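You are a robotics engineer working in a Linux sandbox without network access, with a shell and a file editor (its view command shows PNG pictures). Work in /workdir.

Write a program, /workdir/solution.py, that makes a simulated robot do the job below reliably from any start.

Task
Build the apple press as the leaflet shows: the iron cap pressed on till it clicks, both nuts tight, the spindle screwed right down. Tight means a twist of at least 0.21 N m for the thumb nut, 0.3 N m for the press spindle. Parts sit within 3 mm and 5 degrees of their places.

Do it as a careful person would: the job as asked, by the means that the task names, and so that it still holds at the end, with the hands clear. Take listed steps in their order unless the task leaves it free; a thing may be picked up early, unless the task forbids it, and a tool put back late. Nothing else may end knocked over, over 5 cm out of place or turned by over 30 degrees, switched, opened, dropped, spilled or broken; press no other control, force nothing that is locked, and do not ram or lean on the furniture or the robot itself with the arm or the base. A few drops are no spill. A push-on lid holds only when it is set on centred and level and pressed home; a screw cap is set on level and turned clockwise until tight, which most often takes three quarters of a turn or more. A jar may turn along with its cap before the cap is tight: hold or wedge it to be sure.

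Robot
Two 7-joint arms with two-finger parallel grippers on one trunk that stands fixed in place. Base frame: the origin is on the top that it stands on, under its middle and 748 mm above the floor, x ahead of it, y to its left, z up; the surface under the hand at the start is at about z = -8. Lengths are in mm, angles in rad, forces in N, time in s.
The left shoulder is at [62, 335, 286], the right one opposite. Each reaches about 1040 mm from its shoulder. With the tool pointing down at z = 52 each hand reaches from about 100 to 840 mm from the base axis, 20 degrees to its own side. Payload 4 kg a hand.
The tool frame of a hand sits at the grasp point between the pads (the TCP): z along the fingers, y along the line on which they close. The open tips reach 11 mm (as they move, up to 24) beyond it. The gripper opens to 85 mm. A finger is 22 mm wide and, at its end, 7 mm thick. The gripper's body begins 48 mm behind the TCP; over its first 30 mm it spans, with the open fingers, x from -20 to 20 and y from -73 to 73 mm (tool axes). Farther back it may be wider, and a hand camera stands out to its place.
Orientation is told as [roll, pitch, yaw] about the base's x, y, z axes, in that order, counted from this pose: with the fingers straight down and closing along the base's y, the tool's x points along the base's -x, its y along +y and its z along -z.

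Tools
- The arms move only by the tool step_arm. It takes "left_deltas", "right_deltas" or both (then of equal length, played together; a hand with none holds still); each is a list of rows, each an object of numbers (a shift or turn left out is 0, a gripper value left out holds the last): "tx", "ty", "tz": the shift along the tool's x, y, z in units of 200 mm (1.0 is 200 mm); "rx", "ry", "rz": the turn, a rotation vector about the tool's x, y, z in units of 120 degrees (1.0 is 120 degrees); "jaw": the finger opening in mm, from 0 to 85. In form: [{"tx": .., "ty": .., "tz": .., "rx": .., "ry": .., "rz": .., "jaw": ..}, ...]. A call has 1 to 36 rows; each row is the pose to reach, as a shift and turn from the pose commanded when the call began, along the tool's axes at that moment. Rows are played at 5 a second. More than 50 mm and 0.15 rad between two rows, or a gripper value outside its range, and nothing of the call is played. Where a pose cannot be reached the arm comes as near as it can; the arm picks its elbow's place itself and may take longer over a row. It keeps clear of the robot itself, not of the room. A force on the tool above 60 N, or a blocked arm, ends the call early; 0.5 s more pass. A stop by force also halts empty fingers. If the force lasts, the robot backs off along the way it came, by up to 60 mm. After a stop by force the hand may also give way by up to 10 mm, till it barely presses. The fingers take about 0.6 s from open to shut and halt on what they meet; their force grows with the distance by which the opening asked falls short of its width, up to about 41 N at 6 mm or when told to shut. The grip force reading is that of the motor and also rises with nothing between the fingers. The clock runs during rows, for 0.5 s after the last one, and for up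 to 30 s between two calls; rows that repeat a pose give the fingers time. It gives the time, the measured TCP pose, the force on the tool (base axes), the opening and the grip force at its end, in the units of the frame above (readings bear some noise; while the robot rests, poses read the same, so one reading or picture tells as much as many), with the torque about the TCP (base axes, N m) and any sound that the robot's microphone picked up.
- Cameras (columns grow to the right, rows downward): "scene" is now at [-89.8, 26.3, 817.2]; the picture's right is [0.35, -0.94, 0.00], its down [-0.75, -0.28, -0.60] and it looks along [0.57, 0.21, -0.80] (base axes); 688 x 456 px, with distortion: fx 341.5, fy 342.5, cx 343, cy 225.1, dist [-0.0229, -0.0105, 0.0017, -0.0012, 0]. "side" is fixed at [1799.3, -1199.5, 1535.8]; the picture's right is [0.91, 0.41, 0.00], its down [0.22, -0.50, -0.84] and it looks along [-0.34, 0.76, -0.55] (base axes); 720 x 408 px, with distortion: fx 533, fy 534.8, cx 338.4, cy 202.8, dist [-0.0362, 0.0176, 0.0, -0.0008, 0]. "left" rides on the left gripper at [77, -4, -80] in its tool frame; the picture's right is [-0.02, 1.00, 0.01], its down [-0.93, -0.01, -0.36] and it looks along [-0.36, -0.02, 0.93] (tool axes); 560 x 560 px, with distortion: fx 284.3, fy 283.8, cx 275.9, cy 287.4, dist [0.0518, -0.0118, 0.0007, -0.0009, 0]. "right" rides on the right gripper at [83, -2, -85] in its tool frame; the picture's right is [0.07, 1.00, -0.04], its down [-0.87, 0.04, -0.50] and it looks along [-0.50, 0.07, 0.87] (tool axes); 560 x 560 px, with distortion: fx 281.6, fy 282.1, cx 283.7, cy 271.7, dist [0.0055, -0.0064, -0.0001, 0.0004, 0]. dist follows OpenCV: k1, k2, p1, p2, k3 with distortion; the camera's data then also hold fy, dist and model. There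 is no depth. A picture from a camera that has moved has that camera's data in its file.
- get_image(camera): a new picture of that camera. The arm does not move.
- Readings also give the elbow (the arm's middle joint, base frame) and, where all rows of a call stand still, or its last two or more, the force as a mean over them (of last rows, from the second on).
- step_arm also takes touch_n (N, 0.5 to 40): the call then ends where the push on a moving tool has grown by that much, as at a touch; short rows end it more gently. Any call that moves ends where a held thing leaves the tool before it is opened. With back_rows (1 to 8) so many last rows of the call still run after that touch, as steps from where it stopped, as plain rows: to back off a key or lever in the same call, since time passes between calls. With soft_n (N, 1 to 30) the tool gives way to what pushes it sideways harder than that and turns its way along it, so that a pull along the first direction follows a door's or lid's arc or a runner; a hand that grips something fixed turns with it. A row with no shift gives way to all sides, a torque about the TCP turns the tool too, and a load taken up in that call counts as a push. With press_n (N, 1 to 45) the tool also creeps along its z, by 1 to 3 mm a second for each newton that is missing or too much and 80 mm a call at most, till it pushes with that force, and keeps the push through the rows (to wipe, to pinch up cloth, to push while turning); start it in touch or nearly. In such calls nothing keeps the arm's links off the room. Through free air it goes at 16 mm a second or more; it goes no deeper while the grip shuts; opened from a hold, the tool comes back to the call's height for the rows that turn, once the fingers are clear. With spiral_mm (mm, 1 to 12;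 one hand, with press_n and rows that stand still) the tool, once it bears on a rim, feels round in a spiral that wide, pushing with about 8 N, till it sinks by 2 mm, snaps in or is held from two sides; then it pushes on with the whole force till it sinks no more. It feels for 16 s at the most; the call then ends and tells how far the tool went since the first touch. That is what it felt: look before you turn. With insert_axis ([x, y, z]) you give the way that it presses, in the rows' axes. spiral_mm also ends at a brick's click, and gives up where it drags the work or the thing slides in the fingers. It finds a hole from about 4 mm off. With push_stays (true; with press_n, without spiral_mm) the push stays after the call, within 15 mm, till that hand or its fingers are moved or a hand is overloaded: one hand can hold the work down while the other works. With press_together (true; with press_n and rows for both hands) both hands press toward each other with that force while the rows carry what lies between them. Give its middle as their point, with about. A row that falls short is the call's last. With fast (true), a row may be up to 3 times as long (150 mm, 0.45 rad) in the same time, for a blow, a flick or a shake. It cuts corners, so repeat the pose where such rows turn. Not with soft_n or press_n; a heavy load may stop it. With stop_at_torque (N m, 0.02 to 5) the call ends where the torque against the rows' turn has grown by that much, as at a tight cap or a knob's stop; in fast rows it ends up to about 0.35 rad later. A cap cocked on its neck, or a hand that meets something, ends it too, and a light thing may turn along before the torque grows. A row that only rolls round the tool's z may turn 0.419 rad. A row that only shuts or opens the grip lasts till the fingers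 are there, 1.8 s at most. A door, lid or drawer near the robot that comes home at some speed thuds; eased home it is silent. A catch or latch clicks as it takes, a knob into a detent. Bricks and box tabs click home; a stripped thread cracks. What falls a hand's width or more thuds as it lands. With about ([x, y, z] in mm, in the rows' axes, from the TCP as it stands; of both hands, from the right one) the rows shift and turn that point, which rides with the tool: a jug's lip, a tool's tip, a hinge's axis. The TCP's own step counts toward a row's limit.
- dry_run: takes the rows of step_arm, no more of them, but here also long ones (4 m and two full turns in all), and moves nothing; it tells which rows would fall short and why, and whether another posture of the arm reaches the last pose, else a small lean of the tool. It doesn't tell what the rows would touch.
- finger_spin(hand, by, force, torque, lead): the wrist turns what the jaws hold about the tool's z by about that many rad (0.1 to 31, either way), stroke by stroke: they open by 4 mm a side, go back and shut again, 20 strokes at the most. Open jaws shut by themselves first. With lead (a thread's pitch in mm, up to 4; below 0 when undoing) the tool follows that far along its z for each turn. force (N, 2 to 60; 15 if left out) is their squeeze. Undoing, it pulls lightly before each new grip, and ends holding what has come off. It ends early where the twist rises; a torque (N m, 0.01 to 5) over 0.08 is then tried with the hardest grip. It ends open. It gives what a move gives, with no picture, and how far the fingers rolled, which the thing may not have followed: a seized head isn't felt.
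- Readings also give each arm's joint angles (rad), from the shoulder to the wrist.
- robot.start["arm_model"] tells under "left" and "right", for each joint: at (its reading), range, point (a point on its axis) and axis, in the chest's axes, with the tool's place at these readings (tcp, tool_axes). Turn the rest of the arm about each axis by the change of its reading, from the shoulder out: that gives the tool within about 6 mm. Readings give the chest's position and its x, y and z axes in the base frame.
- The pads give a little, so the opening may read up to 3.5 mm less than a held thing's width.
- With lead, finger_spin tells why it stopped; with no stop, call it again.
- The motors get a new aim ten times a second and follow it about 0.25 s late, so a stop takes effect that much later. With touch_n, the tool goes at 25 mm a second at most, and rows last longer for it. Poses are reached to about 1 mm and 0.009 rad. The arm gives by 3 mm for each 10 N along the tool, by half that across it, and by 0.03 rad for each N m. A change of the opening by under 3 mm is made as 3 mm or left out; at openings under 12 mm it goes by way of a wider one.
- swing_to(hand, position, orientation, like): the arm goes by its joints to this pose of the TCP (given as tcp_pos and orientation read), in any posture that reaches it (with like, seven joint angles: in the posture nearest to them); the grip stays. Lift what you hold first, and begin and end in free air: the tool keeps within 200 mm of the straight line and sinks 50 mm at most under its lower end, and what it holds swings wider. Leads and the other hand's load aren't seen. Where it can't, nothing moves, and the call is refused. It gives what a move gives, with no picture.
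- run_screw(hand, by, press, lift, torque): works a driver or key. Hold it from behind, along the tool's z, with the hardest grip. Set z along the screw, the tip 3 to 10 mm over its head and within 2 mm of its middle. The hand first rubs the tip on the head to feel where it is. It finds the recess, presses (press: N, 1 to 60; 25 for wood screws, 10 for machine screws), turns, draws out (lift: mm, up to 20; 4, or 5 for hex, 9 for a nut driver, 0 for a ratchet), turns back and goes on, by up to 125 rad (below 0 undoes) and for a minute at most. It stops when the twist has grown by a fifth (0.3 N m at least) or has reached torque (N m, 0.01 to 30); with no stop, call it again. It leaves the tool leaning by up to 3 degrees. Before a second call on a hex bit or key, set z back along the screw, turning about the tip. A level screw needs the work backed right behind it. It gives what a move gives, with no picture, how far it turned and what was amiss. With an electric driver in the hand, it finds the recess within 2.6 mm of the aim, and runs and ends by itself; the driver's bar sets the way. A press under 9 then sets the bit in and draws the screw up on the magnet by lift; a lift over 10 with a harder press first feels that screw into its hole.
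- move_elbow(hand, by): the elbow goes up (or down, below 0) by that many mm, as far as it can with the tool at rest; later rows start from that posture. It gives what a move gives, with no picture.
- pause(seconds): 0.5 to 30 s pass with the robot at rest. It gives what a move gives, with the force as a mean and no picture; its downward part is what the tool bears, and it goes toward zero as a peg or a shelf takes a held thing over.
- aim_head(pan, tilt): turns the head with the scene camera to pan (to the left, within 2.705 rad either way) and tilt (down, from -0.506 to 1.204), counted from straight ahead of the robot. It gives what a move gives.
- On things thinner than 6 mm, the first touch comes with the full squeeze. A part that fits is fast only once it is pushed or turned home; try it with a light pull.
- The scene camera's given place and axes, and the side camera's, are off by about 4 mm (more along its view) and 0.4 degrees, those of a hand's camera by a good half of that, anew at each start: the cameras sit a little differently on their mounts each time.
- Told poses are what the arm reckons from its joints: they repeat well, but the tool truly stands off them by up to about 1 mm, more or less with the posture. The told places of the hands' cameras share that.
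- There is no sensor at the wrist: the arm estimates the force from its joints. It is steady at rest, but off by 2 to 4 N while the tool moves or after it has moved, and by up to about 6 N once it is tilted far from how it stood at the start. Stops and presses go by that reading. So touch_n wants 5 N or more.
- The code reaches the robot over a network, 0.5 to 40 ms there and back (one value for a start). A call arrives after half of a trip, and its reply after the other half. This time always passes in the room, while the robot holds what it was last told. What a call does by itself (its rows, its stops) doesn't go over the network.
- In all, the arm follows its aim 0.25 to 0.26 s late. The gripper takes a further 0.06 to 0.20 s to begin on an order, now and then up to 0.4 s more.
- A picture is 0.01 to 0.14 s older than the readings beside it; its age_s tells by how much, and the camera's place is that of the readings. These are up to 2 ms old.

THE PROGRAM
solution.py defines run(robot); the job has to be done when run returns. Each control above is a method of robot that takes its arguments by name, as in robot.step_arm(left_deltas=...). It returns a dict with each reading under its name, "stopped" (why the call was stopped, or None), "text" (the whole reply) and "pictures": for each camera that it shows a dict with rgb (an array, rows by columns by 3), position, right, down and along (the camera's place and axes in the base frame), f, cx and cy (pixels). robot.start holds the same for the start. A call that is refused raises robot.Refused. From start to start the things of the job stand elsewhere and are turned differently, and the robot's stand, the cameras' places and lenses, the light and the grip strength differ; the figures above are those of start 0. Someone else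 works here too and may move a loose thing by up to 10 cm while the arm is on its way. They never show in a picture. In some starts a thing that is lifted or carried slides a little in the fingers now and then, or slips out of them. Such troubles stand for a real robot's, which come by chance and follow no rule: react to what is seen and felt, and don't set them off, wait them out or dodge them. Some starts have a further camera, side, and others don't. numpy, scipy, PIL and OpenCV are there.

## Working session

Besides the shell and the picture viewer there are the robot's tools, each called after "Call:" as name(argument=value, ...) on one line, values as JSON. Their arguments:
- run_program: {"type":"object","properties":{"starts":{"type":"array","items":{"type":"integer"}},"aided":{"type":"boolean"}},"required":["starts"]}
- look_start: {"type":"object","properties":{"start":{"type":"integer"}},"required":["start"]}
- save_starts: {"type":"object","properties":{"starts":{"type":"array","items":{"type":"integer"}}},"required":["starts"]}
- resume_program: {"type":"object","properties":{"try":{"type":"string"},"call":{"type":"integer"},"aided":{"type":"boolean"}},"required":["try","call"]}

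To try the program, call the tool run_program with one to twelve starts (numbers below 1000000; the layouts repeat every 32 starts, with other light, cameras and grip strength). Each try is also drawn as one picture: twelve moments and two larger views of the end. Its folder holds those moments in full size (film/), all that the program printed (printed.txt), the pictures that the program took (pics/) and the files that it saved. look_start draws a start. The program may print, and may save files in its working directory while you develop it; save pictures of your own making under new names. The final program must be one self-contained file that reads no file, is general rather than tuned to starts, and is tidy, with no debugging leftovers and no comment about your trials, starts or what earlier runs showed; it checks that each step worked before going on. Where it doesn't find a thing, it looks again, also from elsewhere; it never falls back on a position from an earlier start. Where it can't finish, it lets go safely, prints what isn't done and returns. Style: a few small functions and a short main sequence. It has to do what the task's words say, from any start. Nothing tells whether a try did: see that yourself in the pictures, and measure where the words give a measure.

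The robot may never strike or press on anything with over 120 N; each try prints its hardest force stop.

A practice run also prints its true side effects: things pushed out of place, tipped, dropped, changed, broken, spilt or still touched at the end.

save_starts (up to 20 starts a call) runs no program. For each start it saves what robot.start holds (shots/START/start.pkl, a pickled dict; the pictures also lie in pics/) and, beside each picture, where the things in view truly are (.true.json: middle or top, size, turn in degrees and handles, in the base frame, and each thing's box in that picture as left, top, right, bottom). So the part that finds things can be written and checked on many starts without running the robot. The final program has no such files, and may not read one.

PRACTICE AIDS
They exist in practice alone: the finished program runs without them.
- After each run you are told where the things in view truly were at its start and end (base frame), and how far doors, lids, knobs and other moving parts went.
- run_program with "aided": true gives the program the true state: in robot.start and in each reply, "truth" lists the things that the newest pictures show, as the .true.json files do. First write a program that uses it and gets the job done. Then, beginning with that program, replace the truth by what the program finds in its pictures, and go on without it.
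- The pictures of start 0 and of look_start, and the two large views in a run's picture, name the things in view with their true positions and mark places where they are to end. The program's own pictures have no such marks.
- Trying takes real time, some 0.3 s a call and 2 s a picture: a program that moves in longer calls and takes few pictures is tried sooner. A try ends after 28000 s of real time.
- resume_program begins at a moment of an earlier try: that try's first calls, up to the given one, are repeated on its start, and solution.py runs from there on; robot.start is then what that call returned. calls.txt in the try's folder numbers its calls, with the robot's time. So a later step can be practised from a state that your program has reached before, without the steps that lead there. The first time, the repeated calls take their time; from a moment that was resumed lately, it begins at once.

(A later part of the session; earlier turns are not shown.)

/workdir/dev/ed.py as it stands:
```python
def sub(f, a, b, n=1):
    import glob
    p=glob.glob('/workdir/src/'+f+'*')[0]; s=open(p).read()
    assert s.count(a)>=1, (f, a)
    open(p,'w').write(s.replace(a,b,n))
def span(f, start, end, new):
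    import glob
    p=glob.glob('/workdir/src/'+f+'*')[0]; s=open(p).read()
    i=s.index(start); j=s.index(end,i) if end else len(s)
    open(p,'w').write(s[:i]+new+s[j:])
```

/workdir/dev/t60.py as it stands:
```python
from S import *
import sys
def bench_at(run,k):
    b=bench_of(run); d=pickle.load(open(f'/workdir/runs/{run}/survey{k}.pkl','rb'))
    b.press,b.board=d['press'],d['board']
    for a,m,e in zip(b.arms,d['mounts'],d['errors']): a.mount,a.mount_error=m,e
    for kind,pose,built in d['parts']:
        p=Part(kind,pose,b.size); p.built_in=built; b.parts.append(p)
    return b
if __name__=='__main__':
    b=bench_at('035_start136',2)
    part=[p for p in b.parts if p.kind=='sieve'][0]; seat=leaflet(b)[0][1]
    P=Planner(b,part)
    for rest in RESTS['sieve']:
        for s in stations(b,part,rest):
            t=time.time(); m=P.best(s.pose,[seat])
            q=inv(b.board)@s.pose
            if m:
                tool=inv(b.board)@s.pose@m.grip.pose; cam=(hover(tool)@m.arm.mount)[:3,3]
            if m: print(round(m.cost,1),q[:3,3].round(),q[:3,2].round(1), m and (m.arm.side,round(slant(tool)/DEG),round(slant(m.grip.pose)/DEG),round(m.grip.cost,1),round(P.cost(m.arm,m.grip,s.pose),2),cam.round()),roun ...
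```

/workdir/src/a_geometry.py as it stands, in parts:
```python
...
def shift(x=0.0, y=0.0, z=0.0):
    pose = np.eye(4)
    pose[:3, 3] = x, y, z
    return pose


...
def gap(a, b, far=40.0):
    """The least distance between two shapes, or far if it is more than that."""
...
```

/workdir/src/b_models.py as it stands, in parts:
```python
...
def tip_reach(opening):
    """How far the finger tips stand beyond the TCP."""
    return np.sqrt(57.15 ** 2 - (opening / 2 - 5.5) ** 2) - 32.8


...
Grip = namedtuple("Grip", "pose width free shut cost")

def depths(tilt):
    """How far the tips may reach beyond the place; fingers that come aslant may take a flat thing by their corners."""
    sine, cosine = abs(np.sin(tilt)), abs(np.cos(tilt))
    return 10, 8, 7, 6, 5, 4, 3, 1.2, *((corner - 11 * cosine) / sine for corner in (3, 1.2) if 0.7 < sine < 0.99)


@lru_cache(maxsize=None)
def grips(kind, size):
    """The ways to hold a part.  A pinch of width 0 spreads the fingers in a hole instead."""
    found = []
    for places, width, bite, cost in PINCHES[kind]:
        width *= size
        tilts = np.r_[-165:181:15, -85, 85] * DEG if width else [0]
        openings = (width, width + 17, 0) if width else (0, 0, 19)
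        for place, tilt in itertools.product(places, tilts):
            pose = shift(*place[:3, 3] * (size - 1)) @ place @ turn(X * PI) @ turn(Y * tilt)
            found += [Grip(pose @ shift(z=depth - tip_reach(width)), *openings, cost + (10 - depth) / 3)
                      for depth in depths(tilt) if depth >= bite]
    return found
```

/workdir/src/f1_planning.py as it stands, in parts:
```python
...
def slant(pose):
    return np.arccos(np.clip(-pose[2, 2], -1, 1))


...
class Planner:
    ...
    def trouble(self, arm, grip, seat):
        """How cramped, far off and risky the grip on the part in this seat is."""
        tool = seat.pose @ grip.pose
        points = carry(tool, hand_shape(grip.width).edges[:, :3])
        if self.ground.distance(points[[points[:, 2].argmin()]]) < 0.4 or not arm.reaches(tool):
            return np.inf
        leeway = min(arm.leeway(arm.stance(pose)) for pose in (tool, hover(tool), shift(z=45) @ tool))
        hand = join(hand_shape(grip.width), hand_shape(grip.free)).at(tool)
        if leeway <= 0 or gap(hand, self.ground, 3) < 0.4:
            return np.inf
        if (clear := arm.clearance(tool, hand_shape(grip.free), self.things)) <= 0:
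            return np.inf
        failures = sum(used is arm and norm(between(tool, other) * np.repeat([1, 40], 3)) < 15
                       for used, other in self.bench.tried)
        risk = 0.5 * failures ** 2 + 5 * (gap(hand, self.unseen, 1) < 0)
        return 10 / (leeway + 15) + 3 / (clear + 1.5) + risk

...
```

```bash
cd /workdir; cat src/d_arm.py src/e1_bench.py
```

```text
# ---------------------------------------------------------------- arms

UPPER_ARM, FOREARM, HAND = 421.0, 314.4, 309.6


class Arm:
    """One arm.  A stance is its wrist's radius, bearing and height, the tool's axis and the wrist's roll."""

    def __init__(self, robot, side):
        self.robot, self.side = robot, side
        joints = robot.start["arm_model"][side]["point"]
        self.shoulder = np.r_[joints[0][:2], joints[1][2]] + robot.start["chest position"]
        self.mount_error, self.offset, self.heard_click = np.eye(4), np.zeros(3), False
        self.held, self.hold, self.grip = None, None, None
        self.note(robot.start)
        self.jaw = min(self.opening, 85)
        self.mount = inv(self.pose) @ View(robot.start["pictures"][side]).pose

    def note(self, reply):
        read = {name: np.array(reply[f"{self.side}_{name}"])
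                for name in ("tcp_pos", "orientation", "torque", "opening", "elbow")}
        self.pose = shift(*read["tcp_pos"] + self.offset)
        self.pose[:3, :3] = Rotation.from_euler("xyz", read["orientation"]).as_matrix() * (-1, 1, -1)
        self.torque, self.elbow, self.opening, self.reply = read["torque"], read["elbow"], float(read["opening"]), reply
        self.heard_click |= bool(re.search("heard.*(snap|click)", reply["text"]))

    def call(self, control, **arguments):
        try:
            self.note(control(**arguments))
        except self.robot.Refused as refusal:
            raise Failed(refusal) from None

    def is_at(self, pose, slack):
        off = between(self.pose, pose)
        return max(norm(off[:3]), 170 * norm(off[3:])) < slack

    def rows(self, poses):
        steps = (between(np.eye(4), inv(self.pose) @ pose) / np.repeat([200, 120 * DEG], 3) for pose in poses)
        return [dict(zip(("tx", "ty", "tz", "rx", "ry", "rz"), step.tolist()), jaw=float(self.jaw)) for step in steps]

    def play(self, poses, **options):
        for first in range(0, len(poses), 36):
            batch = poses[first:first + 36]
            self.call(self.robot.step_arm, **{f"{self.side}_deltas": self.rows(batch)}, **options)
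            if self.held and (self.opening < 1 or "left the tool" in (self.reply["stopped"] or "")):
                part, self.held = self.held, None
                raise Failed(f"the {part.kind} slipped out of the fingers")
            if self.reply["stopped"] or not self.is_at(batch[-1], 12):
                break
        return self.reply

    def slide(self, goal, pace=20.0, **options):
        """Moves straight to the goal, by pace mm a row."""
        step = between(self.pose, goal)
        count = int(max(norm(step[:3]), 330 * norm(step[3:])) / pace) + 1
        return self.play([nudged(self.pose, step * (k + 1) / count) for k in range(count)], **options)

    def lift(self, height, pace=20.0, **options):
        return self.slide(shift(z=height) @ self.pose, pace, **options)

    def creep(self, place, heights):
        """Brings what it holds down toward the place in steps, each of which makes up for what it was off by."""
        self.slide(shift(z=heights[0]) @ place @ inv(self.hold))
        for height in heights[1:]:
            off = between(self.pose @ self.hold, shift(z=height) @ place)
            self.slide(nudged(self.pose @ self.hold, off * (0.7, 0.7, 1, 0, 0, 0.7)) @ inv(self.hold))

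    def roll(self, angle, pitch=0.0, **options):
        """Turns the hand clockwise about its own axis, along a thread of this pitch.  Returns the twist on it."""
        angles = np.linspace(0, angle, int(abs(angle) / (0.14 if pitch else 0.2)) + 2)[1:]
        self.play([self.pose @ turn(Z * a) @ shift(z=a * pitch / (2 * PI)) for a in angles], **options)
        return self.torque[2]

    def set_jaw(self, opening):
        self.jaw = np.clip(opening, 0, 85)
        self.play([self.pose])

    def press(self, force, rows=4, **options):
        """Bears straight down with this force."""
        return self.play([self.pose] * rows, press_n=force, **options)

    def view(self):
        picture = self.robot.get_image(camera=self.side)["pictures"][self.side]
        picture["position"] = picture["position"] + self.offset
        return View(picture, self.mount_error, hand_shape(self.opening).at(self.pose))

    def body(self):
        """The hand with what it holds, or else with its fingers all along their way to the opening asked."""
        if self.held:
            return join(hand_shape(self.opening), self.held.shape.at(self.hold))
        openings = np.linspace(self.jaw, self.opening, int(abs(self.jaw - self.opening) / 20 + 1.9))
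        return join(*map(hand_shape, openings))

    def elbow_for(self, wrist):
        span = norm(wrist - self.shoulder)
        ahead = unit(wrist - self.shoulder)
        along = (UPPER_ARM ** 2 - FOREARM ** 2 + span ** 2) / (2 * span)
        return self.shoulder + ahead * along + unit(Z - ahead * ahead[2]) * np.sqrt(max(UPPER_ARM ** 2 - along ** 2, 0))

    def unrolled(self, wrist, axis):
        """The tool's pose with the last joint in the middle of its range."""
        return frame(wrist + HAND * axis, axis, wrist - self.elbow_for(wrist))

    def stance(self, pose):
        axis = pose[:3, 2]
        wrist = pose[:3, 3] - HAND * axis
        x, y = (wrist - self.shoulder)[:2]
        rolled = pose[:3, 0] @ self.unrolled(wrist, axis)[:3, :3]
        bearing = np.arctan2(y, x)
        return np.r_[np.hypot(x, y), bearing, wrist[2], axis @ turn(Z * bearing)[:3, :3],
                     np.arctan2(rolled[1], rolled[0])]

    def pose_at(self, stance):
        swung = turn(Z * stance[1])[:3, :3]
        wrist = self.shoulder * (1, 1, 0) + swung[:, 0] * stance[0] + Z * stance[2]
        return self.unrolled(wrist, swung @ unit(stance[3:6])) @ turn(Z * stance[6])

    def leeway(self, stance):
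        """About how many mm the stance is from the end of the arm's reach or from the other arm; below 0 beyond."""
        apart = np.hypot(stance[0] * np.cos(stance[1]), stance[0] * np.sin(stance[1]) + 2 * self.shoulder[1])
        wrist = self.shoulder * (1, 1, 0) + (stance[0], 0, stance[2])
        span, forearm, axis = norm(wrist - self.shoulder), unit(wrist - self.elbow_for(wrist)), unit(stance[3:6])
        bend, hinge = np.arccos(np.clip(forearm @ axis, -1, 1)), unit(np.cross(forearm, axis))
        return min(728 - span, span - 265, stance[0] - 190, apart - 145,
                   200 * min(2.0 - bend, bend - 0.3, hinge[1] + 0.3, 2.9 - abs(stance[6])))

    def reaches(self, pose):
        return self.leeway(self.stance(pose)) > 0

    def clearance(self, pose, body, room):
        """How near the body at this pose, or the arm behind it, comes to the room."""
        wrist = carry(pose, -HAND * Z)
        elbow = self.elbow_for(wrist)
        links = np.vstack([np.linspace(self.shoulder, elbow, 16)[4:], np.linspace(elbow, wrist, 10)])
        return min(gap(body.at(pose), room), room.distance(links).min() - 45)

    def raised(self, stance, height):
        """The stance with the TCP at least this high, drawn in or out as far as the reach asks."""
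        stance = stance + np.eye(7)[2] * max(0, height - self.pose_at(stance)[2, 3])
        while self.leeway(stance) < 0 and abs(stance[0] - 380) > 10:
            stance[0] += 10 * np.sign(380 - stance[0])
        return stance

    def leg(self, a, b, pace):
        """Stances from a to b, in steps that move no point of the hand by much more than pace."""
        turned = abs(b[1] - a[1]) + abs(b[6] - a[6]) + 2 * norm(b[3:6] - a[3:6])
        length = norm((b - a)[:3] * (1, max(a[0], b[0]), 1)) + 130 * turned
        return np.linspace(a, b, int(length / pace) + 2)

    def leg_is_free(self, a, b, body, room, need):
        stances, k = self.leg(a, b, 4), 0
        while k < len(stances):
            clear = self.clearance(self.pose_at(stances[k]), body, room)
            if clear < need or self.leeway(stances[k]) < min(self.leeway(a), self.leeway(b), 0) - 4:
                return False
            k += max(2, int((clear - need / 2) / 4))
        return True

    def way_up(self, pose, height, body, room):
        """Stances that lead from the pose up to the height: straight, or after a step up, back or aside."""
        start, clear = self.stance(pose), self.clearance(pose, body, room)
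        need = min(14, 0.6 * clear, clear - 1)
        for length, direction in ((0, Z), *itertools.product((50, 100, 160), (Z, -pose[:3, 2], X, -X, Y, -Y))):
            step = self.stance(shift(*length * direction) @ pose)
            way = [start, step, self.raised(step, height)]
            if (self.leeway(step) >= min(self.leeway(start), 0)
                    and all(self.leg_is_free(a, b, body, room, need) for a, b in zip(way, way[1:]))):
                return way
        return None

    def route(self, goal, body, room, hazards):
        """The corners of a free way up, across and down to the goal; if it can be, across above the hazards."""
        ends, lowest = (self.pose, goal), min(self.pose[2, 3], goal[2, 3])
        heights = np.arange(lowest, max(lowest + 1, 470), 25)
        for across, height in itertools.product(((join(room, hazards), 18), (room, 6)), heights):
            if self.leg_is_free(*(self.raised(self.stance(end), height) for end in ends), body, *across):
                up, down = (self.way_up(end, height, body, room) for end in ends)
                if up and down and self.leg_is_free(up[-1], down[-1], body, *across):
                    return up + down[::-1]
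        raise Failed("no free way for the arm")

    def follow(self, corners, **options):
        """Goes through the corners with the elbow kept on top, and tells whether it got to the last."""
        poses = [self.pose]
        for a, b in zip(corners, corners[1:]):
            if not np.allclose(a, b) or b is corners[-1]:
                fine = [self.pose_at(stance) for stance in self.leg(a, b, 2)]
                for pose in fine:
                    step, left = between(poses[-1], pose), norm(pose[:3, 3] - fine[-1][:3, 3])
                    if norm(step[:3]) > min(44, 12 + left) or norm(step[3:]) > 0.113:
                        poses.append(pose)
                poses.append(fine[-1])
        tilted = np.cumsum(norm(np.diff(np.array(poses)[:, :3, 2], axis=0), axis=1)) // 0.35
        for stretch in np.split(np.array(poses[1:]), np.flatnonzero(np.diff(tilted)) + 1):
            if self.play(stretch, **options)["stopped"]:
                raise Failed(self.reply["stopped"])
            if not self.is_at(stretch[-1], 12):
                return False
            if not self.is_at(stretch[-1], 3):
                self.slide(stretch[-1])
            self.raise_elbow()
            if not self.is_at(stretch[-1], 3.5):
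                return False
        return True

    def raise_elbow(self):
        sag = self.elbow_for(carry(self.pose, -HAND * Z))[2] - self.elbow[2]
        if sag > 15:
            self.call(self.robot.move_elbow, hand=self.side, by=float(sag))
            sag2 = self.elbow_for(carry(self.pose, -HAND * Z))[2] - self.elbow[2]
            if sag > 50 or sag2 > 15: log("elbow", round(sag), round(sag2), *extra(self.reply))

    def straighten(self):
        """Goes up into a posture with the elbow on top and the wrist in the middle of its range."""
        if self.pose[2, 3] < 370:
            self.lift(370 - self.pose[2, 3], 40)
        bearing = self.stance(self.pose)[1]
        pose = self.pose_at(np.r_[400, bearing, 700, -Z, 0])
        angles = Rotation.from_matrix(pose[:3, :3] * (-1, 1, -1)).as_euler("xyz")
        like = [float(-np.sign(self.shoulder[1]) * bearing), 0.3, 0, 1.3, 0, 1.5, 0]
        self.call(self.robot.swing_to, hand=self.side, position=pose[:3, 3].tolist(), orientation=angles.tolist(),
                  like=like)


# ---------------------------------------------------------------- the bench

class Part:
    def __init__(self, kind, pose, size, score=1.0):
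        self.kind, self.pose, self.shape = kind, pose, SHAPES[kind].at(np.eye(4), size)
        self.centre, self.least_score = self.shape.edges[:, :3].mean(0), np.clip(0.8 * score, 0.33, 0.45)
        self.clarity = 0.72 if kind == "spindle" else 1.0
        self.built_in, self.studied = False, False

    def middle(self, pose=None):
        return carry(self.pose if pose is None else pose, self.centre)

    def end_for_end(self, pose):
        return pose @ shift(z=self.shape.edges[:, 2].max()) @ turn(X * PI)

    def alike(self, pose):
        """The poses in which the part looks as it does in this one."""
        ends = (pose, self.end_for_end(pose)) if self.kind in REVERSIBLE else [pose]
        return [end @ turn(Z * heading) for end in ends for heading in (FACES if self.kind in OBLONG else ROUND)]

    def sits(self, pose, place):
        """Whether the part at this pose is as near to its place as the job asks."""
        return norm(self.middle(pose) - self.middle(place)) < 2.8 and pose[2, 2] > np.cos(4.5 * DEG)

    def has_entered(self, place):
        """Whether the part sits in its place, or on the thread that leads there."""
        if self.kind not in THREADS:
            return self.sits(self.pose, place)
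        x, y, z = self.middle() - self.middle(place)
        return np.hypot(x, y) < 8 and -4 < z < THREADS[self.kind].length + 4 and self.pose[2, 2] > np.cos(7 * DEG)


class Bench:
    """What is known of the press and its parts, and the arms that work among them, one at a time."""

    def __init__(self, robot):
        self.robot = robot
        self.arms = [Arm(robot, side) for side in ("left", "right")]
        self.press, self.board, self.size = None, None, 1.0
        self.parts, self.refuted, self.tried, self.wary = [], [], [], False
        self.first_views, self.first_things = [], None

    def spot(self, x=0.0, y=0.0, z=0.0):
        """The pose of a place given in the press's frame at size 1."""
        return self.press @ shift(*np.multiply((x, y, z), self.size))

    def on_board(self, x=0.0, y=0.0, z=0.0):
        return self.board @ shift(*np.multiply((x, y, z), self.size))

    def holders(self, kind):
        """The poses in which a part of this kind stands in a holder."""
        return [self.on_board(*holder.poses[0, :2, 3]) @ turn(Z * PI / 2) for holder in HOLDERS.get(kind, ())]

    def assembly(self):
        """The press as far as it is built."""
        return join(PRESS.at(self.press, self.size), *(p.shape.at(p.pose) for p in self.parts if p.built_in))

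    def move_press(self, pose):
        """Notes that the press, which stands loose, is now at this place on the board."""
        change = frame(np.r_[pose[:2, 3], self.press[2, 3]], Z, pose[:3, 0]) @ inv(self.press)
        self.press = change @ self.press
        for part in self.parts:
            if part.built_in:
                part.pose = change @ part.pose

    def things(self, without=None):
        return join(PRESS.at(self.press, self.size), FIXTURES.at(self.board, self.size),
                    *(p.shape.at(p.pose) for p in self.parts if p not in (without, self.arm.held)))

    def has_room(self, part, pose, margin):
        """Whether the part at this pose keeps this far from the other things, apart from a holder it stands in."""
        shape, others = part.shape.at(pose), self.things(part)
        if part.kind in HOLDERS and pose[2, 2] > 0.9:
            others = join(PRESS.at(self.press, self.size), *(p.shape.at(p.pose) for p in self.parts if p is not part))
        return gap(shape, others, abs(margin) + 1) > margin and np.median(others.distance(core(shape))) > 1

    def off_press(self, point):
        return norm(point[:2] - self.press[:2, 3])

    def part_in(self, kind, place):
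        return next((part for part in self.parts if part.kind == kind and part.has_entered(place)), None)

    def doubt(self, *parts):
        """Notes that the parts may not be where they seem to be."""
        for part in parts:
            self.refuted.append((part.kind, part.middle()))
            part.least_score = np.inf

    def ground(self):
        return join(BOARD, TABLE).at(self.board, self.size)

    def surroundings(self):
        """The arms' feet, and the space behind the board, where the leaflet leans."""
        feet = [tube(55, 0, 270).at(shift(*arm.shoulder[:2])) for arm in self.arms]
        slope = box((100, 1000, 290), (-50, -380, 145)).at(shift(-180) @ turn(Y * -25 * DEG))
        return join(*feet, join(slope, box((150, 1000, 262), (-375, -380, 131))).at(self.board))

    def room(self):
        if self.press is None:
            return box((3000, 3000, 420))
        return join(self.surroundings(), self.ground(), self.things())

    def hazards(self):
        """Where a part may have come to stand unseen: anywhere on the table, and in the beam."""
        table = box((3000, 3000, 250))
        if any(part.built_in and part.kind == "beam" for part in self.parts):
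            return join(table, tube(45, 0, 265).at(self.press))
        return table

    def travel(self, goal, arm=None):
        """Goes to the goal by a free way; after a mishap it comes down there slowly, ready to stop at a touch."""
        arm = arm or self.arm
        for prepare in (arm.raise_elbow, arm.raise_elbow, arm.straighten):
            prepare()
            corners = arm.route(goal, arm.body(), self.room(), self.hazards())
            if arm.follow(corners[:4]) and arm.follow(corners[3:], touch_n=15) if self.wary else arm.follow(corners):
                return
            say(arm, "travel off", goal)
        raise Failed("the arm did not get there")

    def park(self, arm):
        self.travel(arm.pose_at(np.r_[370, np.sign(arm.shoulder[1]) * 1.15, 650, -Z, arm.stance(arm.pose)[6]]), arm)

    def use(self, arm):
        if arm is not self.arm:
            self.park(self.arm)
            self.arm = arm

    def viewpoint(self, arm, target, eye):
        """A free pose in reach from which the arm's camera sees the target, and how far it is from the eye."""
        body, room, roll = hand_shape(85), join(self.room(), self.hazards()), arm.stance(arm.pose)[6]
        easy = arm.shoulder + unit((eye - arm.shoulder) * (1, 1, 0)) * 420 + 120 * Z
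        for share in np.arange(0, 1.01, 0.1):
            place, options = eye + (easy - eye) * share, []
            for spin, nod in itertools.product(np.arange(0, 2 * PI, PI / 8), (0, -0.3)):
                pose = frame(place, target - place, Y) @ turn(Z * spin) @ turn(X * nod) @ inv(arm.mount)
                stance = arm.stance(pose)
                if arm.leeway(stance) > 0:
                    options.append((np.arccos(-pose[2, 2]) + 0.1 * abs(stance[6] - roll) - nod, pose))
            for _, pose in sorted(options, key=lambda option: option[0]):
                if arm.clearance(pose, body, room) > 20:
                    return pose, norm(place - eye)
        return None, np.inf

    def look(self, target, eye, any_arm=False):
        options = [(*self.viewpoint(arm, target, eye), arm) for arm in (self.arms if any_arm else [self.arm])]
        pose, _, arm = min(options, key=lambda option: option[1] + 120 * (option[2] is not self.arm))
        if pose is None:
            raise Failed("no place to look from")
        self.use(arm)
        arm.jaw = 85
        self.travel(pose)
        return arm.view()

    def circle_press(self):
        sights = [((20, 110, 30), (-90, 90, 300)), ((20, -110, 30), (-90, -90, 320)), ((30, 0, 30), (20, -60, 380)),
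                  ((40, -100, 30), (150, -90, 300)), ((40, 100, 30), (150, 90, 260))]
        return [self.look(self.on_board(*target)[:3, 3], self.on_board(*eye)[:3, 3]) for target, eye in sights]

    def look_round(self, aside=(0, 0, 0)):
        sights = [((-30, 300), (-80, 260, 330)), ((40, 380), (60, 420, 300)), ((100, 240), (140, 240, 300))]
        return [self.look(self.on_board(x, side * y)[:3, 3], self.on_board(u, side * v, w)[:3, 3] + aside, any_arm=True)
                for side in (-1, 1) for (x, y), (u, v, w) in sights[::-side]]

    def first_view_like(self, view):
        """The first survey's view from the same place, by the same camera if it can be."""
        near = [first for first in self.first_views if norm(first.eye - view.eye) < 25]
        return min(near, key=lambda first: any(first.focal != view.focal), default=None)

    def touch(self, point, force=6):
        """Sets the shut fingers down on a point between the posts, and returns the height at which they bear."""
        arm, tips = self.arm, shift(z=tip_reach(0))
        goal = max((frame(point, -Z, side * self.press[:3, 0]) @ inv(tips) for side in (1, -1)),
                   key=lambda pose: arm.leeway(arm.stance(pose)))
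        arm.jaw = 0
        self.travel(shift(z=15) @ goal)
        arm.slide(shift(z=-12) @ goal, 3, touch_n=6)
        arm.press(force, 6)
        return (arm.pose @ tips)[2, 3]
```

```bash
cd /workdir; cat src/e1b_fallen.py; cat dev/t66.py dev/t67.py dev/t65.py dev/final.py build.sh
```

```text
# ---------------------------------------------------------------- finding what has fallen

def apart_from(shape, other):
    """The solids of the shape that the other lacks, a little swollen."""
    return shape.swollen(3, norm(shape.poses[:, None, :3, 3] - other.poses[:, :3, 3], axis=2).min(1) > 2.5)


class Change:
    """What a view shows that the first survey did not, apart from the things that are known to have moved."""

    def __init__(self, bench, view):
        earlier = bench.first_view_like(view)
        pixels = np.dstack(np.meshgrid(*(np.arange(0, n, 2) for n in view.size)))
        rays = np.insert((pixels - view.centre) / view.focal, 2, 1, axis=2) @ view.pose[:3, :3].T
        ground = view.eye + rays * (view.eye[2] - bench.board[2, 3]) / np.maximum(-rays[..., 2:], 0.1)
        then, now, points = bench.first_things, bench.things(), ground.reshape(-1, 3)
        known = view.shows(points, apart_from(now, then)) & earlier.shows(points, apart_from(then, now))
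        known = known.reshape(ground.shape[:2])
        new, old = (np.log(sample(v.image, v.pixels(ground)).clip(0) + 20.0) for v in (view, earlier))
        ratio = cv2.GaussianBlur(new - old, (0, 0), 1) - np.median((new - old)[known], 0)
        size = norm(ratio - 0.8 * ratio.mean(2, keepdims=True), axis=2)
        self.view, self.map = view, np.float32(np.dstack([known * (size / 0.1 - 0.5).clip(0, 1), known]))
        self.distances = self.edge_distances((size > 0.07) | ~known)

    def edge_distances(self, mask):
        """For each of eight directions, how far each pixel is from an edge near the mask that runs that way."""
        image = self.view.image
        mask = cv2.resize(cv2.dilate(np.uint8(mask), None), image.shape[1::-1])
        edges = cv2.Canny(cv2.convertScaleAbs(image), 15, 30, L2gradient=True) * mask > 0
        ways = unit(grain(image, 0.7))
        return np.float16([cv2.distanceTransform(np.uint8(~edges | (ways @ (np.cos(a), np.sin(a)) < 0.75)),
                                                 cv2.DIST_L2, 3) for a in np.arange(8) * PI / 4])

    def nearness(self, points, directions, reach):
        """For points on edges, how near a new edge of their direction runs, from 0 to 1."""
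        pixels = self.view.pixels(points)
        ahead = self.view.pixels(points + directions) - pixels
        way = np.rint(np.arctan2(ahead[..., 1], ahead[..., 0]) * 8 / PI).astype(int) % 8
        pixels = np.rint(pixels.clip(0, self.view.size - 1)).astype(int)
        return np.exp(-self.distances[way, pixels[..., 1], pixels[..., 0]] / reach)


def novelty(changes, points):
    """For a grid of points, how well the views agree that something has come there, from 0 to 1."""
    total = sum(sample(change.map, change.view.pixels(points) / 2) for change in changes)
    return (total[..., 0] + 0.3) / (total[..., 1] + 1.5)


def changed_spots(bench, changes):
    """The places that have changed the most, on the table or up on the press, and how much."""
    spots = np.zeros((0, 4))
    for height in np.arange(-7, 210, 10):
        low = height < 70
        layer = plane_grid(bench.on_board(34 * low, 0, height), (290, 560) if low else (110, 120), 4)
        spots = np.r_[spots, np.dstack([layer, cv2.blur(novelty(changes, layer), (3, 3))]).reshape(-1, 4)]
        spots = spots[np.argsort(-spots[:, 3])[:12000]]
    return spots[:, :3], spots[:, 3]


def outline_samples(shape, rng):
    """Some of the shape's edges and of its tubes' flanks, as rows of point, direction and radius."""
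    rows = [np.insert(shape.edges, 6, 0, axis=1)]
    for pose, half in zip(shape.poses[shape.bore >= 0], shape.half[shape.bore >= 0]):
        axis = line(*carry(pose, [-half * Z, half * Z]))
        rows += [np.insert(axis, 6, radius, axis=1) for radius in (half[0], -half[0])] * 2
    return rng.permutation(np.vstack(rows))[:60]


def tumbled_poses(part, changes, spot, count):
    """Poses of any attitude round the spot in which the part suits the new edges: the survivors of a random search."""
    rng = np.random.default_rng(0)
    changes = sorted(changes, key=lambda c: (not c.view.shows(spot[None])[0], norm(c.view.eye - spot)))
    changes = changes[:1] + [change for change in changes[1:6] if change.view.shows(spot[None])[0]]
    arms, directions, radii = np.split(outline_samples(part.shape.at(shift(*-part.centre)), rng), [3, 6], axis=1)

    def score(turns, middles):
        points, ways = arms @ turns + middles[:, None], directions @ turns
        flanks = [points + radii * unit(np.cross(ways, points - change.view.eye)) for change in changes]
        nearness = sum(change.nearness(flank, ways, 3) for change, flank in zip(changes, flanks))
        return (nearness * (0.5 + novelty(changes, points))).mean(1)

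    turns = Rotation.random(3000, rng).as_matrix()
    middles = spot - (rng.choice(arms, (3000, 1)) @ turns)[:, 0] * rng.random((3000, 1)) + rng.normal(0, 4, (3000, 3))
    scores = score(turns, middles)
    for _ in range(130):
        kept = np.argsort(-scores)[:max(int(0.93 * len(scores)), 60)]
        turns, middles, scores = turns[kept], middles[kept], scores[kept]
        steps = rng.normal(0, 1, (len(kept), 6)) * rng.choice((0.3, 1, 3, 7), (len(kept), 1))
        spins = steps[:, 3:] / np.sqrt((arms ** 2).sum(1).mean() - (arms ** 2).mean(0))
        trial = Rotation.from_rotvec(spins).as_matrix() @ turns, middles + steps[:, :3]
        gains = score(*trial) - scores
        turns[gains > 0], middles[gains > 0] = trial[0][gains > 0], trial[1][gains > 0]
        scores += gains.clip(0)
    poses = [frame(middles[k], turns[k, 2], turns[k, 0]) @ shift(*-part.centre) for k in np.argsort(-scores)]
    return [poses[k] for k in np.geomspace(1, len(poses), count).astype(int) - 1]


# the planned tool poses of a whole normal build
from t65 import *
import os
out={}
for n in sorted(runs)[::int(sys.argv[1])]:
    b=bench_at(runs[n],''); t=time.time()
    for p in b.parts: p.studied=True
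    for i,(k,s) in enumerate(leaflet(b)):
        try: m=next_move(b,choices(b,k),s._replace(pose=mouth(k,s.pose)))
        except Failed as e: print(n,k,e); continue
        if len(m)==2: m=m[0]
        out[n,i]=(k,m.arm.side,m.part.pose@m.grip.pose,m.seat.pose@m.grip.pose)
        b.arm=m.arm; m.part.pose=s.pose; m.part.built_in=True
    print(n,round(time.time()-t),end='; ',flush=True)
    pickle.dump(out,open('/tmp/plan_'+os.environ.get('SRC','src'),'wb'))
from S import *
a,b=(pickle.load(open('/tmp/plan_'+s,'rb')) for s in ('src_035','src'))
same=0
for k in a:
    d=[norm(between(x,y)*np.repeat([1,57],3)) for x,y in zip(a[k][2:],b[k][2:])]
    if max(d)>0.1 or a[k][1]!=b[k][1]: print(k,a[k][:2],b[k][1],np.round(d,1))
    else: same+=1
print(same,len(a),len(b))
# chain planning for fallen parts: t65.py layouts kinds [srcdir]
import sys
from t60 import *
runs={}
for f in sorted(glob.glob('/workdir/runs/0[23][0-9]_*/survey.pkl')):
    r=f.split('/')[-2]
    if int(r[:3])>=28: runs[int(r.split('start')[1])%32]=r
def staged(n,kind):
    b=bench_at(runs[n],''); L=leaflet(b)
    for k,s in L:
        if k==kind: break
        p=[p for p in b.parts if p.kind==k and not p.built_in][0]; p.pose=s.pose; p.built_in=True
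    return b,[p for p in b.parts if p.kind==kind and not p.built_in][0],s._replace(pose=mouth(kind,s.pose))
if __name__=='__main__':
 for n in eval(sys.argv[1]):
  for kind in sys.argv[2].split(','):
    for rest in RESTS[kind][1:]:
        rng=np.random.default_rng(n); b,part,seat=staged(n,kind)
        while True:
            pose=b.on_board(rng.uniform(-100,180),rng.uniform(-350,350))@turn(Z*rng.uniform(0,6.3))@resting(part.shape,rest)
            if b.has_room(part,pose,15): break
        part.pose=pose; out=[]; t=time.time()
        try:
            for _ in range(5):
                m=next_move(b,[part],seat); last=not m.seat.cost; b.arm=m.arm
                out.append(f"{m.arm.side[0]} {slant(part.pose@m.grip.pose)/DEG:.0f}>{slant(m.seat.pose@m.grip.pose)/DEG:.0f} c{m.cost:.1f} up{m.seat.pose[2,2]:.0f} lead{m.seat.lead:.0f} {(inv(b.board)@m.seat.pose)[:2,3].round()}")
                part.pose=m.seat.pose
                if last: break
        except Failed as e: out.append('FAIL')
        print(n,kind,rest.round(1),' | '.join(out),round(time.time()-t),flush=True)
# writes solution.py without the logging lines, and lints it
import glob,re,ast,builtins
src=''.join(open(f).read() for f in sorted(glob.glob('/workdir/src/*.py')))
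drop=re.compile(r'\s*(log\(|say\(|dump\(|sag2 =|print\("==|print\("!!|print\(f"\{100|if .*: log\()')
out=''.join(l for l in src.splitlines(True) if not drop.match(l))
out=re.sub(r'\n+(# -{20,})',r'\n\n\n\1',out).rstrip()+'\n'
open('/workdir/solution.py','w').write(out)
tree=ast.parse(out)
for k,l in enumerate(out.splitlines(),1):
    if len(l)>120 or l!=l.rstrip(): print('line',k,len(l),l[:60])
loads={n.id for n in ast.walk(tree) if isinstance(n,ast.Name) and isinstance(n.ctx,ast.Load)}
attrs={n.attr for n in ast.walk(tree) if isinstance(n,ast.Attribute) and isinstance(n.ctx,ast.Load)}
stores=set()
for n in ast.walk(tree):
    if isinstance(n,ast.Name) and not isinstance(n.ctx,ast.Load): stores.add(n.id)
    if isinstance(n,(ast.FunctionDef,ast.ClassDef)): stores.add(n.name)
    if isinstance(n,ast.alias): stores.add(n.asname or n.name)
    if isinstance(n,ast.arg): stores.add(n.arg)
    if isinstance(n,ast.ExceptHandler) and n.name: stores.add(n.name)
print('undefined',loads-stores-set(dir(builtins))); print('unused',stores-loads-attrs-{'_','run','__init__'})
print('unused attrs',{n.attr for n in ast.walk(tree) if isinstance(n,ast.Attribute)}-attrs)
for f in ast.walk(tree):
    if isinstance(f,ast.FunctionDef):
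        L={n.id for n in ast.walk(f) if isinstance(n,ast.Name) and isinstance(n.ctx,ast.Load)}
        S={n.id for n in ast.walk(f) if isinstance(n,ast.Name)}|{n.arg for n in ast.walk(f) if isinstance(n,ast.arg)}|{n.name for n in ast.walk(f) if isinstance(n,ast.ExceptHandler) and n.name}
        if S-L-{'_','self'}: print(f.name,'unused',S-L-{'_','self'})
print(len(out.splitlines()),'lines')
#!/bin/bash
cd /workdir; cat src/*.py "$@" > solution.py; python3 -m py_compile solution.py
```

```bash
cd /workdir/dev; cat > /tmp/e1.py <<'EOF'
from ed import *
sub('f1_','''        risk = 0.5 * failures ** 2 + 5 * (gap(hand, self.unseen, 1) < 0)
''','''        risk = 0.5 * failures ** 2 + 5 * (slant(tool) > 0.6 and gap(hand, self.unseen, 1) < 0)
''')
span('b_','def depths(tilt):','@lru_cache(maxsize=None)','''def tip_places(tilt, bite):
    """How far beside and beyond the place the tips may be; aslant, their corners can take a flat thing."""
    sine = abs(np.sin(tilt))
    corners = [(-11 * np.sign(np.sin(2 * tilt)), depth / sine) for depth in (3, 1.2) if bite < 0 and 0.7 < sine < 0.99]
    return [(0, depth) for depth in (10, 8, 7, 6, 5, 4, 3, 1.2) if depth >= bite] + corners


''')
sub('b_','''            found += [Grip(pose @ shift(z=depth - tip_reach(width)), *openings, cost + (10 - depth) / 3)
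                      for depth in depths(tilt) if depth >= bite]
''','''            found += [Grip(pose @ shift(x, 0, depth - tip_reach(width)), *openings, cost + abs(x) / 6 + (10 - depth) / 3)
                      for x, depth in tip_places(tilt, bite)]
''')
EOF
PYTHONPATH=. python3 /tmp/e1.py; cat ed.py; sed -n 118,170p ../src/b_models.py
```

```text
def sub(f, a, b, n=1):
    import glob
    p=glob.glob('/workdir/src/'+f+'*')[0]; s=open(p).read()
    assert s.count(a)>=1, (f, a)
    open(p,'w').write(s.replace(a,b,n))
def span(f, start, end, new):
    import glob
    p=glob.glob('/workdir/src/'+f+'*')[0]; s=open(p).read()
    i=s.index(start); j=s.index(end,i) if end else len(s)
    open(p,'w').write(s[:i]+new+s[j:])


# Where a part can be pinched: the places, with y across the fingers, the width there,
# how far the tips must at least reach beyond the place, and how awkward the pinch is.
PINCHES = {
    "sieve": [(level_pinches(40), 4, 5, 0), (level_pinches(36, [PI / 2]), 33, -10, 2),
              (level_pinches(27, [PI / 2]), 33, -10, 2.3), (level_pinches(10, [PI / 2]), 33, 0, 4),
              ([shift(z=22) @ turn(X * side) for side in (PI / 2, -PI / 2)], 44, 0, 5)],
    "ring": [(level_pinches(12.5), 0, 8, 0), (level_pinches(5, radius=29.5), 31, 0, 1)],
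    "stave": [(level_pinches(105), 9, 0, 0), (level_pinches(102, [PI / 2]), 25.8, -7, 2),
              *((level_pinches(z), 9, 0, 5 - z / 30) for z in (85, 70, 55)),
              *((level_pinches(z, [PI / 2]), 25.8, -7, 5 - z / 30) for z in (85, 70, 55))],
    "hoop": [(level_pinches(17, radius=57.5), 16, 5, 0), (level_pinches(2, radius=63), 6, 3, 2)],
    "plunger": [(level_pinches(102), 28, 5, 0), (level_pinches(70), 28, 5, 1)],
    "cap": [(level_pinches(12.5), 35.8, 3, 0), (level_pinches(7.3), 35.8, 0, 2)],
    "beam": [(level_pinches(12.5), 29.6, 3, 0), ([shift(x, 0, 10.5) for x in (25, -25)], 29.6, 3, 3),
             ([shift(x, 0, 7) @ turn(X * side) for x in (30, -30) for side in (PI / 2, -PI / 2)], 14, 5, 3),
             (level_pinches(22, ROUND[:10]), 28, 4, 4)],
    "nut": [(level_pinches(13.5), 29, 5, 0), (level_pinches(6.3), 29, 0, 2)],
    "spindle": [(level_pinches(78), 21.8, 5, 0.8), (level_pinches(78, (0.27, -0.27)), 21.8, 5, 0),
                (level_pinches(50, np.add(PI / 2, (0, 0.1, -0.1, 0.35, -0.35))), 11.5, 4, 1),
                ([shift(x, 0, 76.2) @ turn(X * (side + lean))
                  for x in (25, -25) for side in (PI / 2, -PI / 2) for lean in (0.08, -0.08)], 11.5, 4, 3)],
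}
Grip = namedtuple("Grip", "pose width free shut cost")


def tip_places(tilt, bite):
    """How far beside and beyond the place the tips may be; aslant, their corners can take a flat thing."""
    sine = abs(np.sin(tilt))
    corners = [(-11 * np.sign(np.sin(2 * tilt)), depth / sine) for depth in (3, 1.2) if bite < 0 and 0.7 < sine < 0.99]
    return [(0, depth) for depth in (10, 8, 7, 6, 5, 4, 3, 1.2) if depth >= bite] + corners


@lru_cache(maxsize=None)
def grips(kind, size):
    """The ways to hold a part.  A pinch of width 0 spreads the fingers in a hole instead."""
    found = []
    for places, width, bite, cost in PINCHES[kind]:
        width *= size
        tilts = np.r_[-165:181:15, -85, 85] * DEG if width else [0]
        openings = (width, width + 17, 0) if width else (0, 0, 19)
        for place, tilt in itertools.product(places, tilts):
            pose = shift(*place[:3, 3] * (size - 1)) @ place @ turn(X * PI) @ turn(Y * tilt)
            found += [Grip(pose @ shift(x, 0, depth - tip_reach(width)), *openings, cost + abs(x) / 6 + (10 - depth) / 3)
                      for x, depth in tip_places(tilt, bite)]
    return found
```

```bash
cd /workdir/dev; cat > /tmp/e2.py <<'EOF'
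from ed import *
sub('b_','''# Where a part can be pinched: the places, with y across the fingers, the width there,
# how far the tips must at least reach beyond the place, and how awkward the pinch is.
''','''# Where a part can be pinched: the places, with y across the fingers, the width there, how far the tips must
# at least reach beyond the place (below 0 if their corners will do), and how awkward the pinch is.
''')
sub('b_','33, -10, 2)','33, -1, 2)'); sub('b_','33, -10, 2.3)','33, -1, 2.3)')
sub('b_','25.8, -7, 2)','25.8, -1, 2)'); sub('b_','25.8, -7, 5','25.8, -1, 5')
sub('b_','''            found += [Grip(pose @ shift(x, 0, depth - tip_reach(width)), *openings, cost + abs(x) / 6 + (10 - depth) / 3)
                      for x, depth in tip_places(tilt, bite)]
''','''            found += [Grip(pose @ shift(x, 0, z - tip_reach(width)), *openings, cost + abs(x) / 6 + (10 - z) / 3)
                      for x, z in tip_places(tilt, bite)]
''')
EOF
PYTHONPATH=. python3 /tmp/e2.py; nproc; (timeout 550 python3 t65.py '[4,8,0]' sieve,stave > /tmp/o65 2>&1 &) ; (timeout 550 python3 t66.py 2 > /tmp/o66 2>&1 &); (SRC=src_035 timeout 550 python3 t66.py 2 > /tmp/o66b 2>&1 &) ; sleep 300; cat /tmp/o65 /tmp/o66; echo; cat /tmp/o66b
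```

```text
2
4 sieve [1.6 0.  0. ] l 0>0 c18.4 up0 lead0 [131.  22.] | l 30>60 c9.5 up1 lead0 [143.  40.] | l 0>0 c0.5 up1 lead20 [85.  0.] 65
4 stave [1.6 0.  0. ] l 45>45 c9.8 up1 lead20 [-52.   0.] 3
4 stave [0.  1.6 0. ] l 0>0 c3.8 up0 lead0 [68. 91.] | l 45>45 c3.4 up1 lead20 [-52.   0.] 104
8 sieve [1.6 0.  0. ] l 0>0 c15.0 up0 lead0 [-95.  64.] | l 45>45 c9.3 up1 lead0 [128.  55.] | l 0>0 c0.6 up1 lead20 [86.  0.] 41
8 stave [1.6 0.  0. ] l 0>0 c14.9 up0 lead0 [187. 253.] | l 45>45 c9.8 up1 lead18 [  63. -301.] | l 0>0 c0.7 up1 lead20 [-53.   0.] 65
8 stave [0.  1.6 0. ] l 45>45 c3.6 up1 lead20 [-53.   0.] 0
0 4; 4 6; 6 5; 8 5; 10 5; 12 6; 14 5; 16 5; 18 6; 20 6; 22 7; 24 5; 26 7; 28 6; 30 6; 
0 36; 4 48; 6 27; 8 23; 10 24; 12 29; 14 22; 16 29; 18 31; 20 25; 
```

```bash
cd /workdir/dev; sleep 100; python3 t67.py
```

```text
(0, 1) ('ring', 'left') left [35.8 35.8]
(0, 3) ('stave', 'left') left [  0.  179.1]
(0, 14) ('cap', 'left') left [143.3 107.4]
(0, 16) ('nut', 'left') left [  0.  179.1]
(0, 17) ('nut', 'left') left [125.3   0. ]
(4, 1) ('ring', 'left') left [17.9 17.9]
(4, 3) ('stave', 'left') left [179.1   0. ]
(4, 8) ('stave', 'right') right [179.1   0. ]
(4, 10) ('stave', 'left') left [179.1   0. ]
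(4, 11) ('stave', 'right') right [  0.  179.1]
(4, 13) ('plunger', 'left') left [17.9 71.6]
(4, 14) ('cap', 'left') left [35.8  0. ]
(4, 16) ('nut', 'left') left [  0.  179.1]
(4, 17) ('nut', 'left') left [71.6  0. ]
(6, 1) ('ring', 'left') left [ 17.9 143.3]
(6, 6) ('stave', 'left') left [179.1   0. ]
(6, 7) ('stave', 'right') right [179.1   0. ]
(6, 9) ('stave', 'right') right [  0.  179.1]
(6, 10) ('stave', 'right') right [179.1   0. ]
(6, 11) ('stave', 'right') right [179.1   0. ]
(6, 13) ('plunger', 'left') left [17.9 35.8]
(6, 15) ('beam', 'right') right [  0.  179.1]
(6, 16) ('nut', 'left') left [  0.  179.1]
(6, 17) ('nut', 'left') left [ 17.9 179.1]
(8, 1) ('ring', 'left') left [161.2  17.9]
(8, 3) ('stave', 'left') left [  0.  179.1]
(8, 4) ('stave', 'left') left [179.1   0. ]
(8, 10) ('stave', 'left') left [179.1   0. ]
(8, 13) ('plunger', 'left') left [143.3 179.1]
(8, 14) ('cap', 'left') left [53.7  0. ]
(8, 16) ('nut', 'left') left [ 17.9 179.1]
(8, 18) ('spindle', 'left') left [179.1 125.3]
(10, 1) ('ring', 'left') left [143.3 143.3]
(10, 3) ('stave', 'left') left [  0.  179.1]
(10, 7) ('stave', 'left') left [179.1   0. ]
(10, 10) ('stave', 'left') left [  0.  179.1]
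(10, 14) ('cap', 'left') left [35.8 71.6]
(10, 18) ('spindle', 'left') left [179.1 179.1]
(12, 1) ('ring', 'left') left [89.5 35.8]
(12, 13) ('plunger', 'left') left [ 0.  71.6]
(12, 14) ('cap', 'left') left [143.3  71.6]
(12, 15) ('beam', 'right') right [  0.  179.1]
(14, 1) ('ring', 'left') left [ 89.5 143.3]
(14, 10) ('stave', 'left') left [  0.  179.1]
(14, 11) ('stave', 'left') left [  0.  179.1]
(14, 13) ('plunger', 'left') left [71.6 71.6]
(14, 14) ('cap', 'left') left [35.8  0. ]
(16, 1) ('ring', 'left') left [53.7 35.8]
(16, 9) ('stave', 'right') right [179.1 179.1]
(16, 10) ('stave', 'right') right [179.1   0. ]
(16, 14) ('cap', 'left') left [ 0.  89.5]
(16, 16) ('nut', 'left') left [  0.  179.1]
(16, 17) ('nut', 'left') left [  0.  179.1]
(16, 18) ('spindle', 'left') left [179.1  35.8]
(18, 1) ('ring', 'left') left [143.3  35.8]
(18, 3) ('stave', 'right') right [  0.  179.1]
(18, 9) ('stave', 'right') right [  0.  179.1]
(18, 11) ('stave', 'right') right [  0.  179.1]
(18, 13) ('plunger', 'right') right [53.7  0. ]
(18, 14) ('cap', 'left') left [161.2   0. ]
(20, 1) ('ring', 'left') left [89.5 35.8]
(20, 14) ('cap', 'left') left [161.2   0. ]
(20, 15) ('beam', 'left') left [  0.  179.1]
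(22, 1) ('ring', 'left') left [  0.  143.3]
(22, 3) ('stave', 'right') right [179.1 179.1]
(24, 1) ('ring', 'left') left [125.3 143.3]
(24, 13) ('plunger', 'left') left [89.5 71.6]
(24, 14) ('cap', 'left') left [17.9 71.6]
(24, 16) ('nut', 'left') left [  0.  179.1]
(26, 1) ('ring', 'left') left [161.2  17.9]
(26, 3) ('stave', 'right') right [  0.  179.1]
(26, 13) ('plunger', 'right') right [89.5  0. ]
(26, 14) ('cap', 'right') right [ 89.5 143.3]
(26, 17) ('nut', 'right') right [143.3   0. ]
(28, 0) ('sieve', 'left') left [179.1   0. ]
(28, 1) ('ring', 'left') left [89.5 35.8]
(28, 10) ('stave', 'left') left [179.1   0. ]
(28, 14) ('cap', 'left') left [35.8  0. ]
(30, 0) ('sieve', 'left') left [179.1   0. ]
(30, 1) ('ring', 'left') left [35.8 35.8]
(30, 2) ('stave', 'left') left [179.1   0. ]
(30, 13) ('plunger', 'left') left [53.7  0. ]
(30, 14) ('cap', 'left') left [35.8 71.6]
(30, 16) ('nut', 'left') left [  0.  179.1]
201 285 285
```

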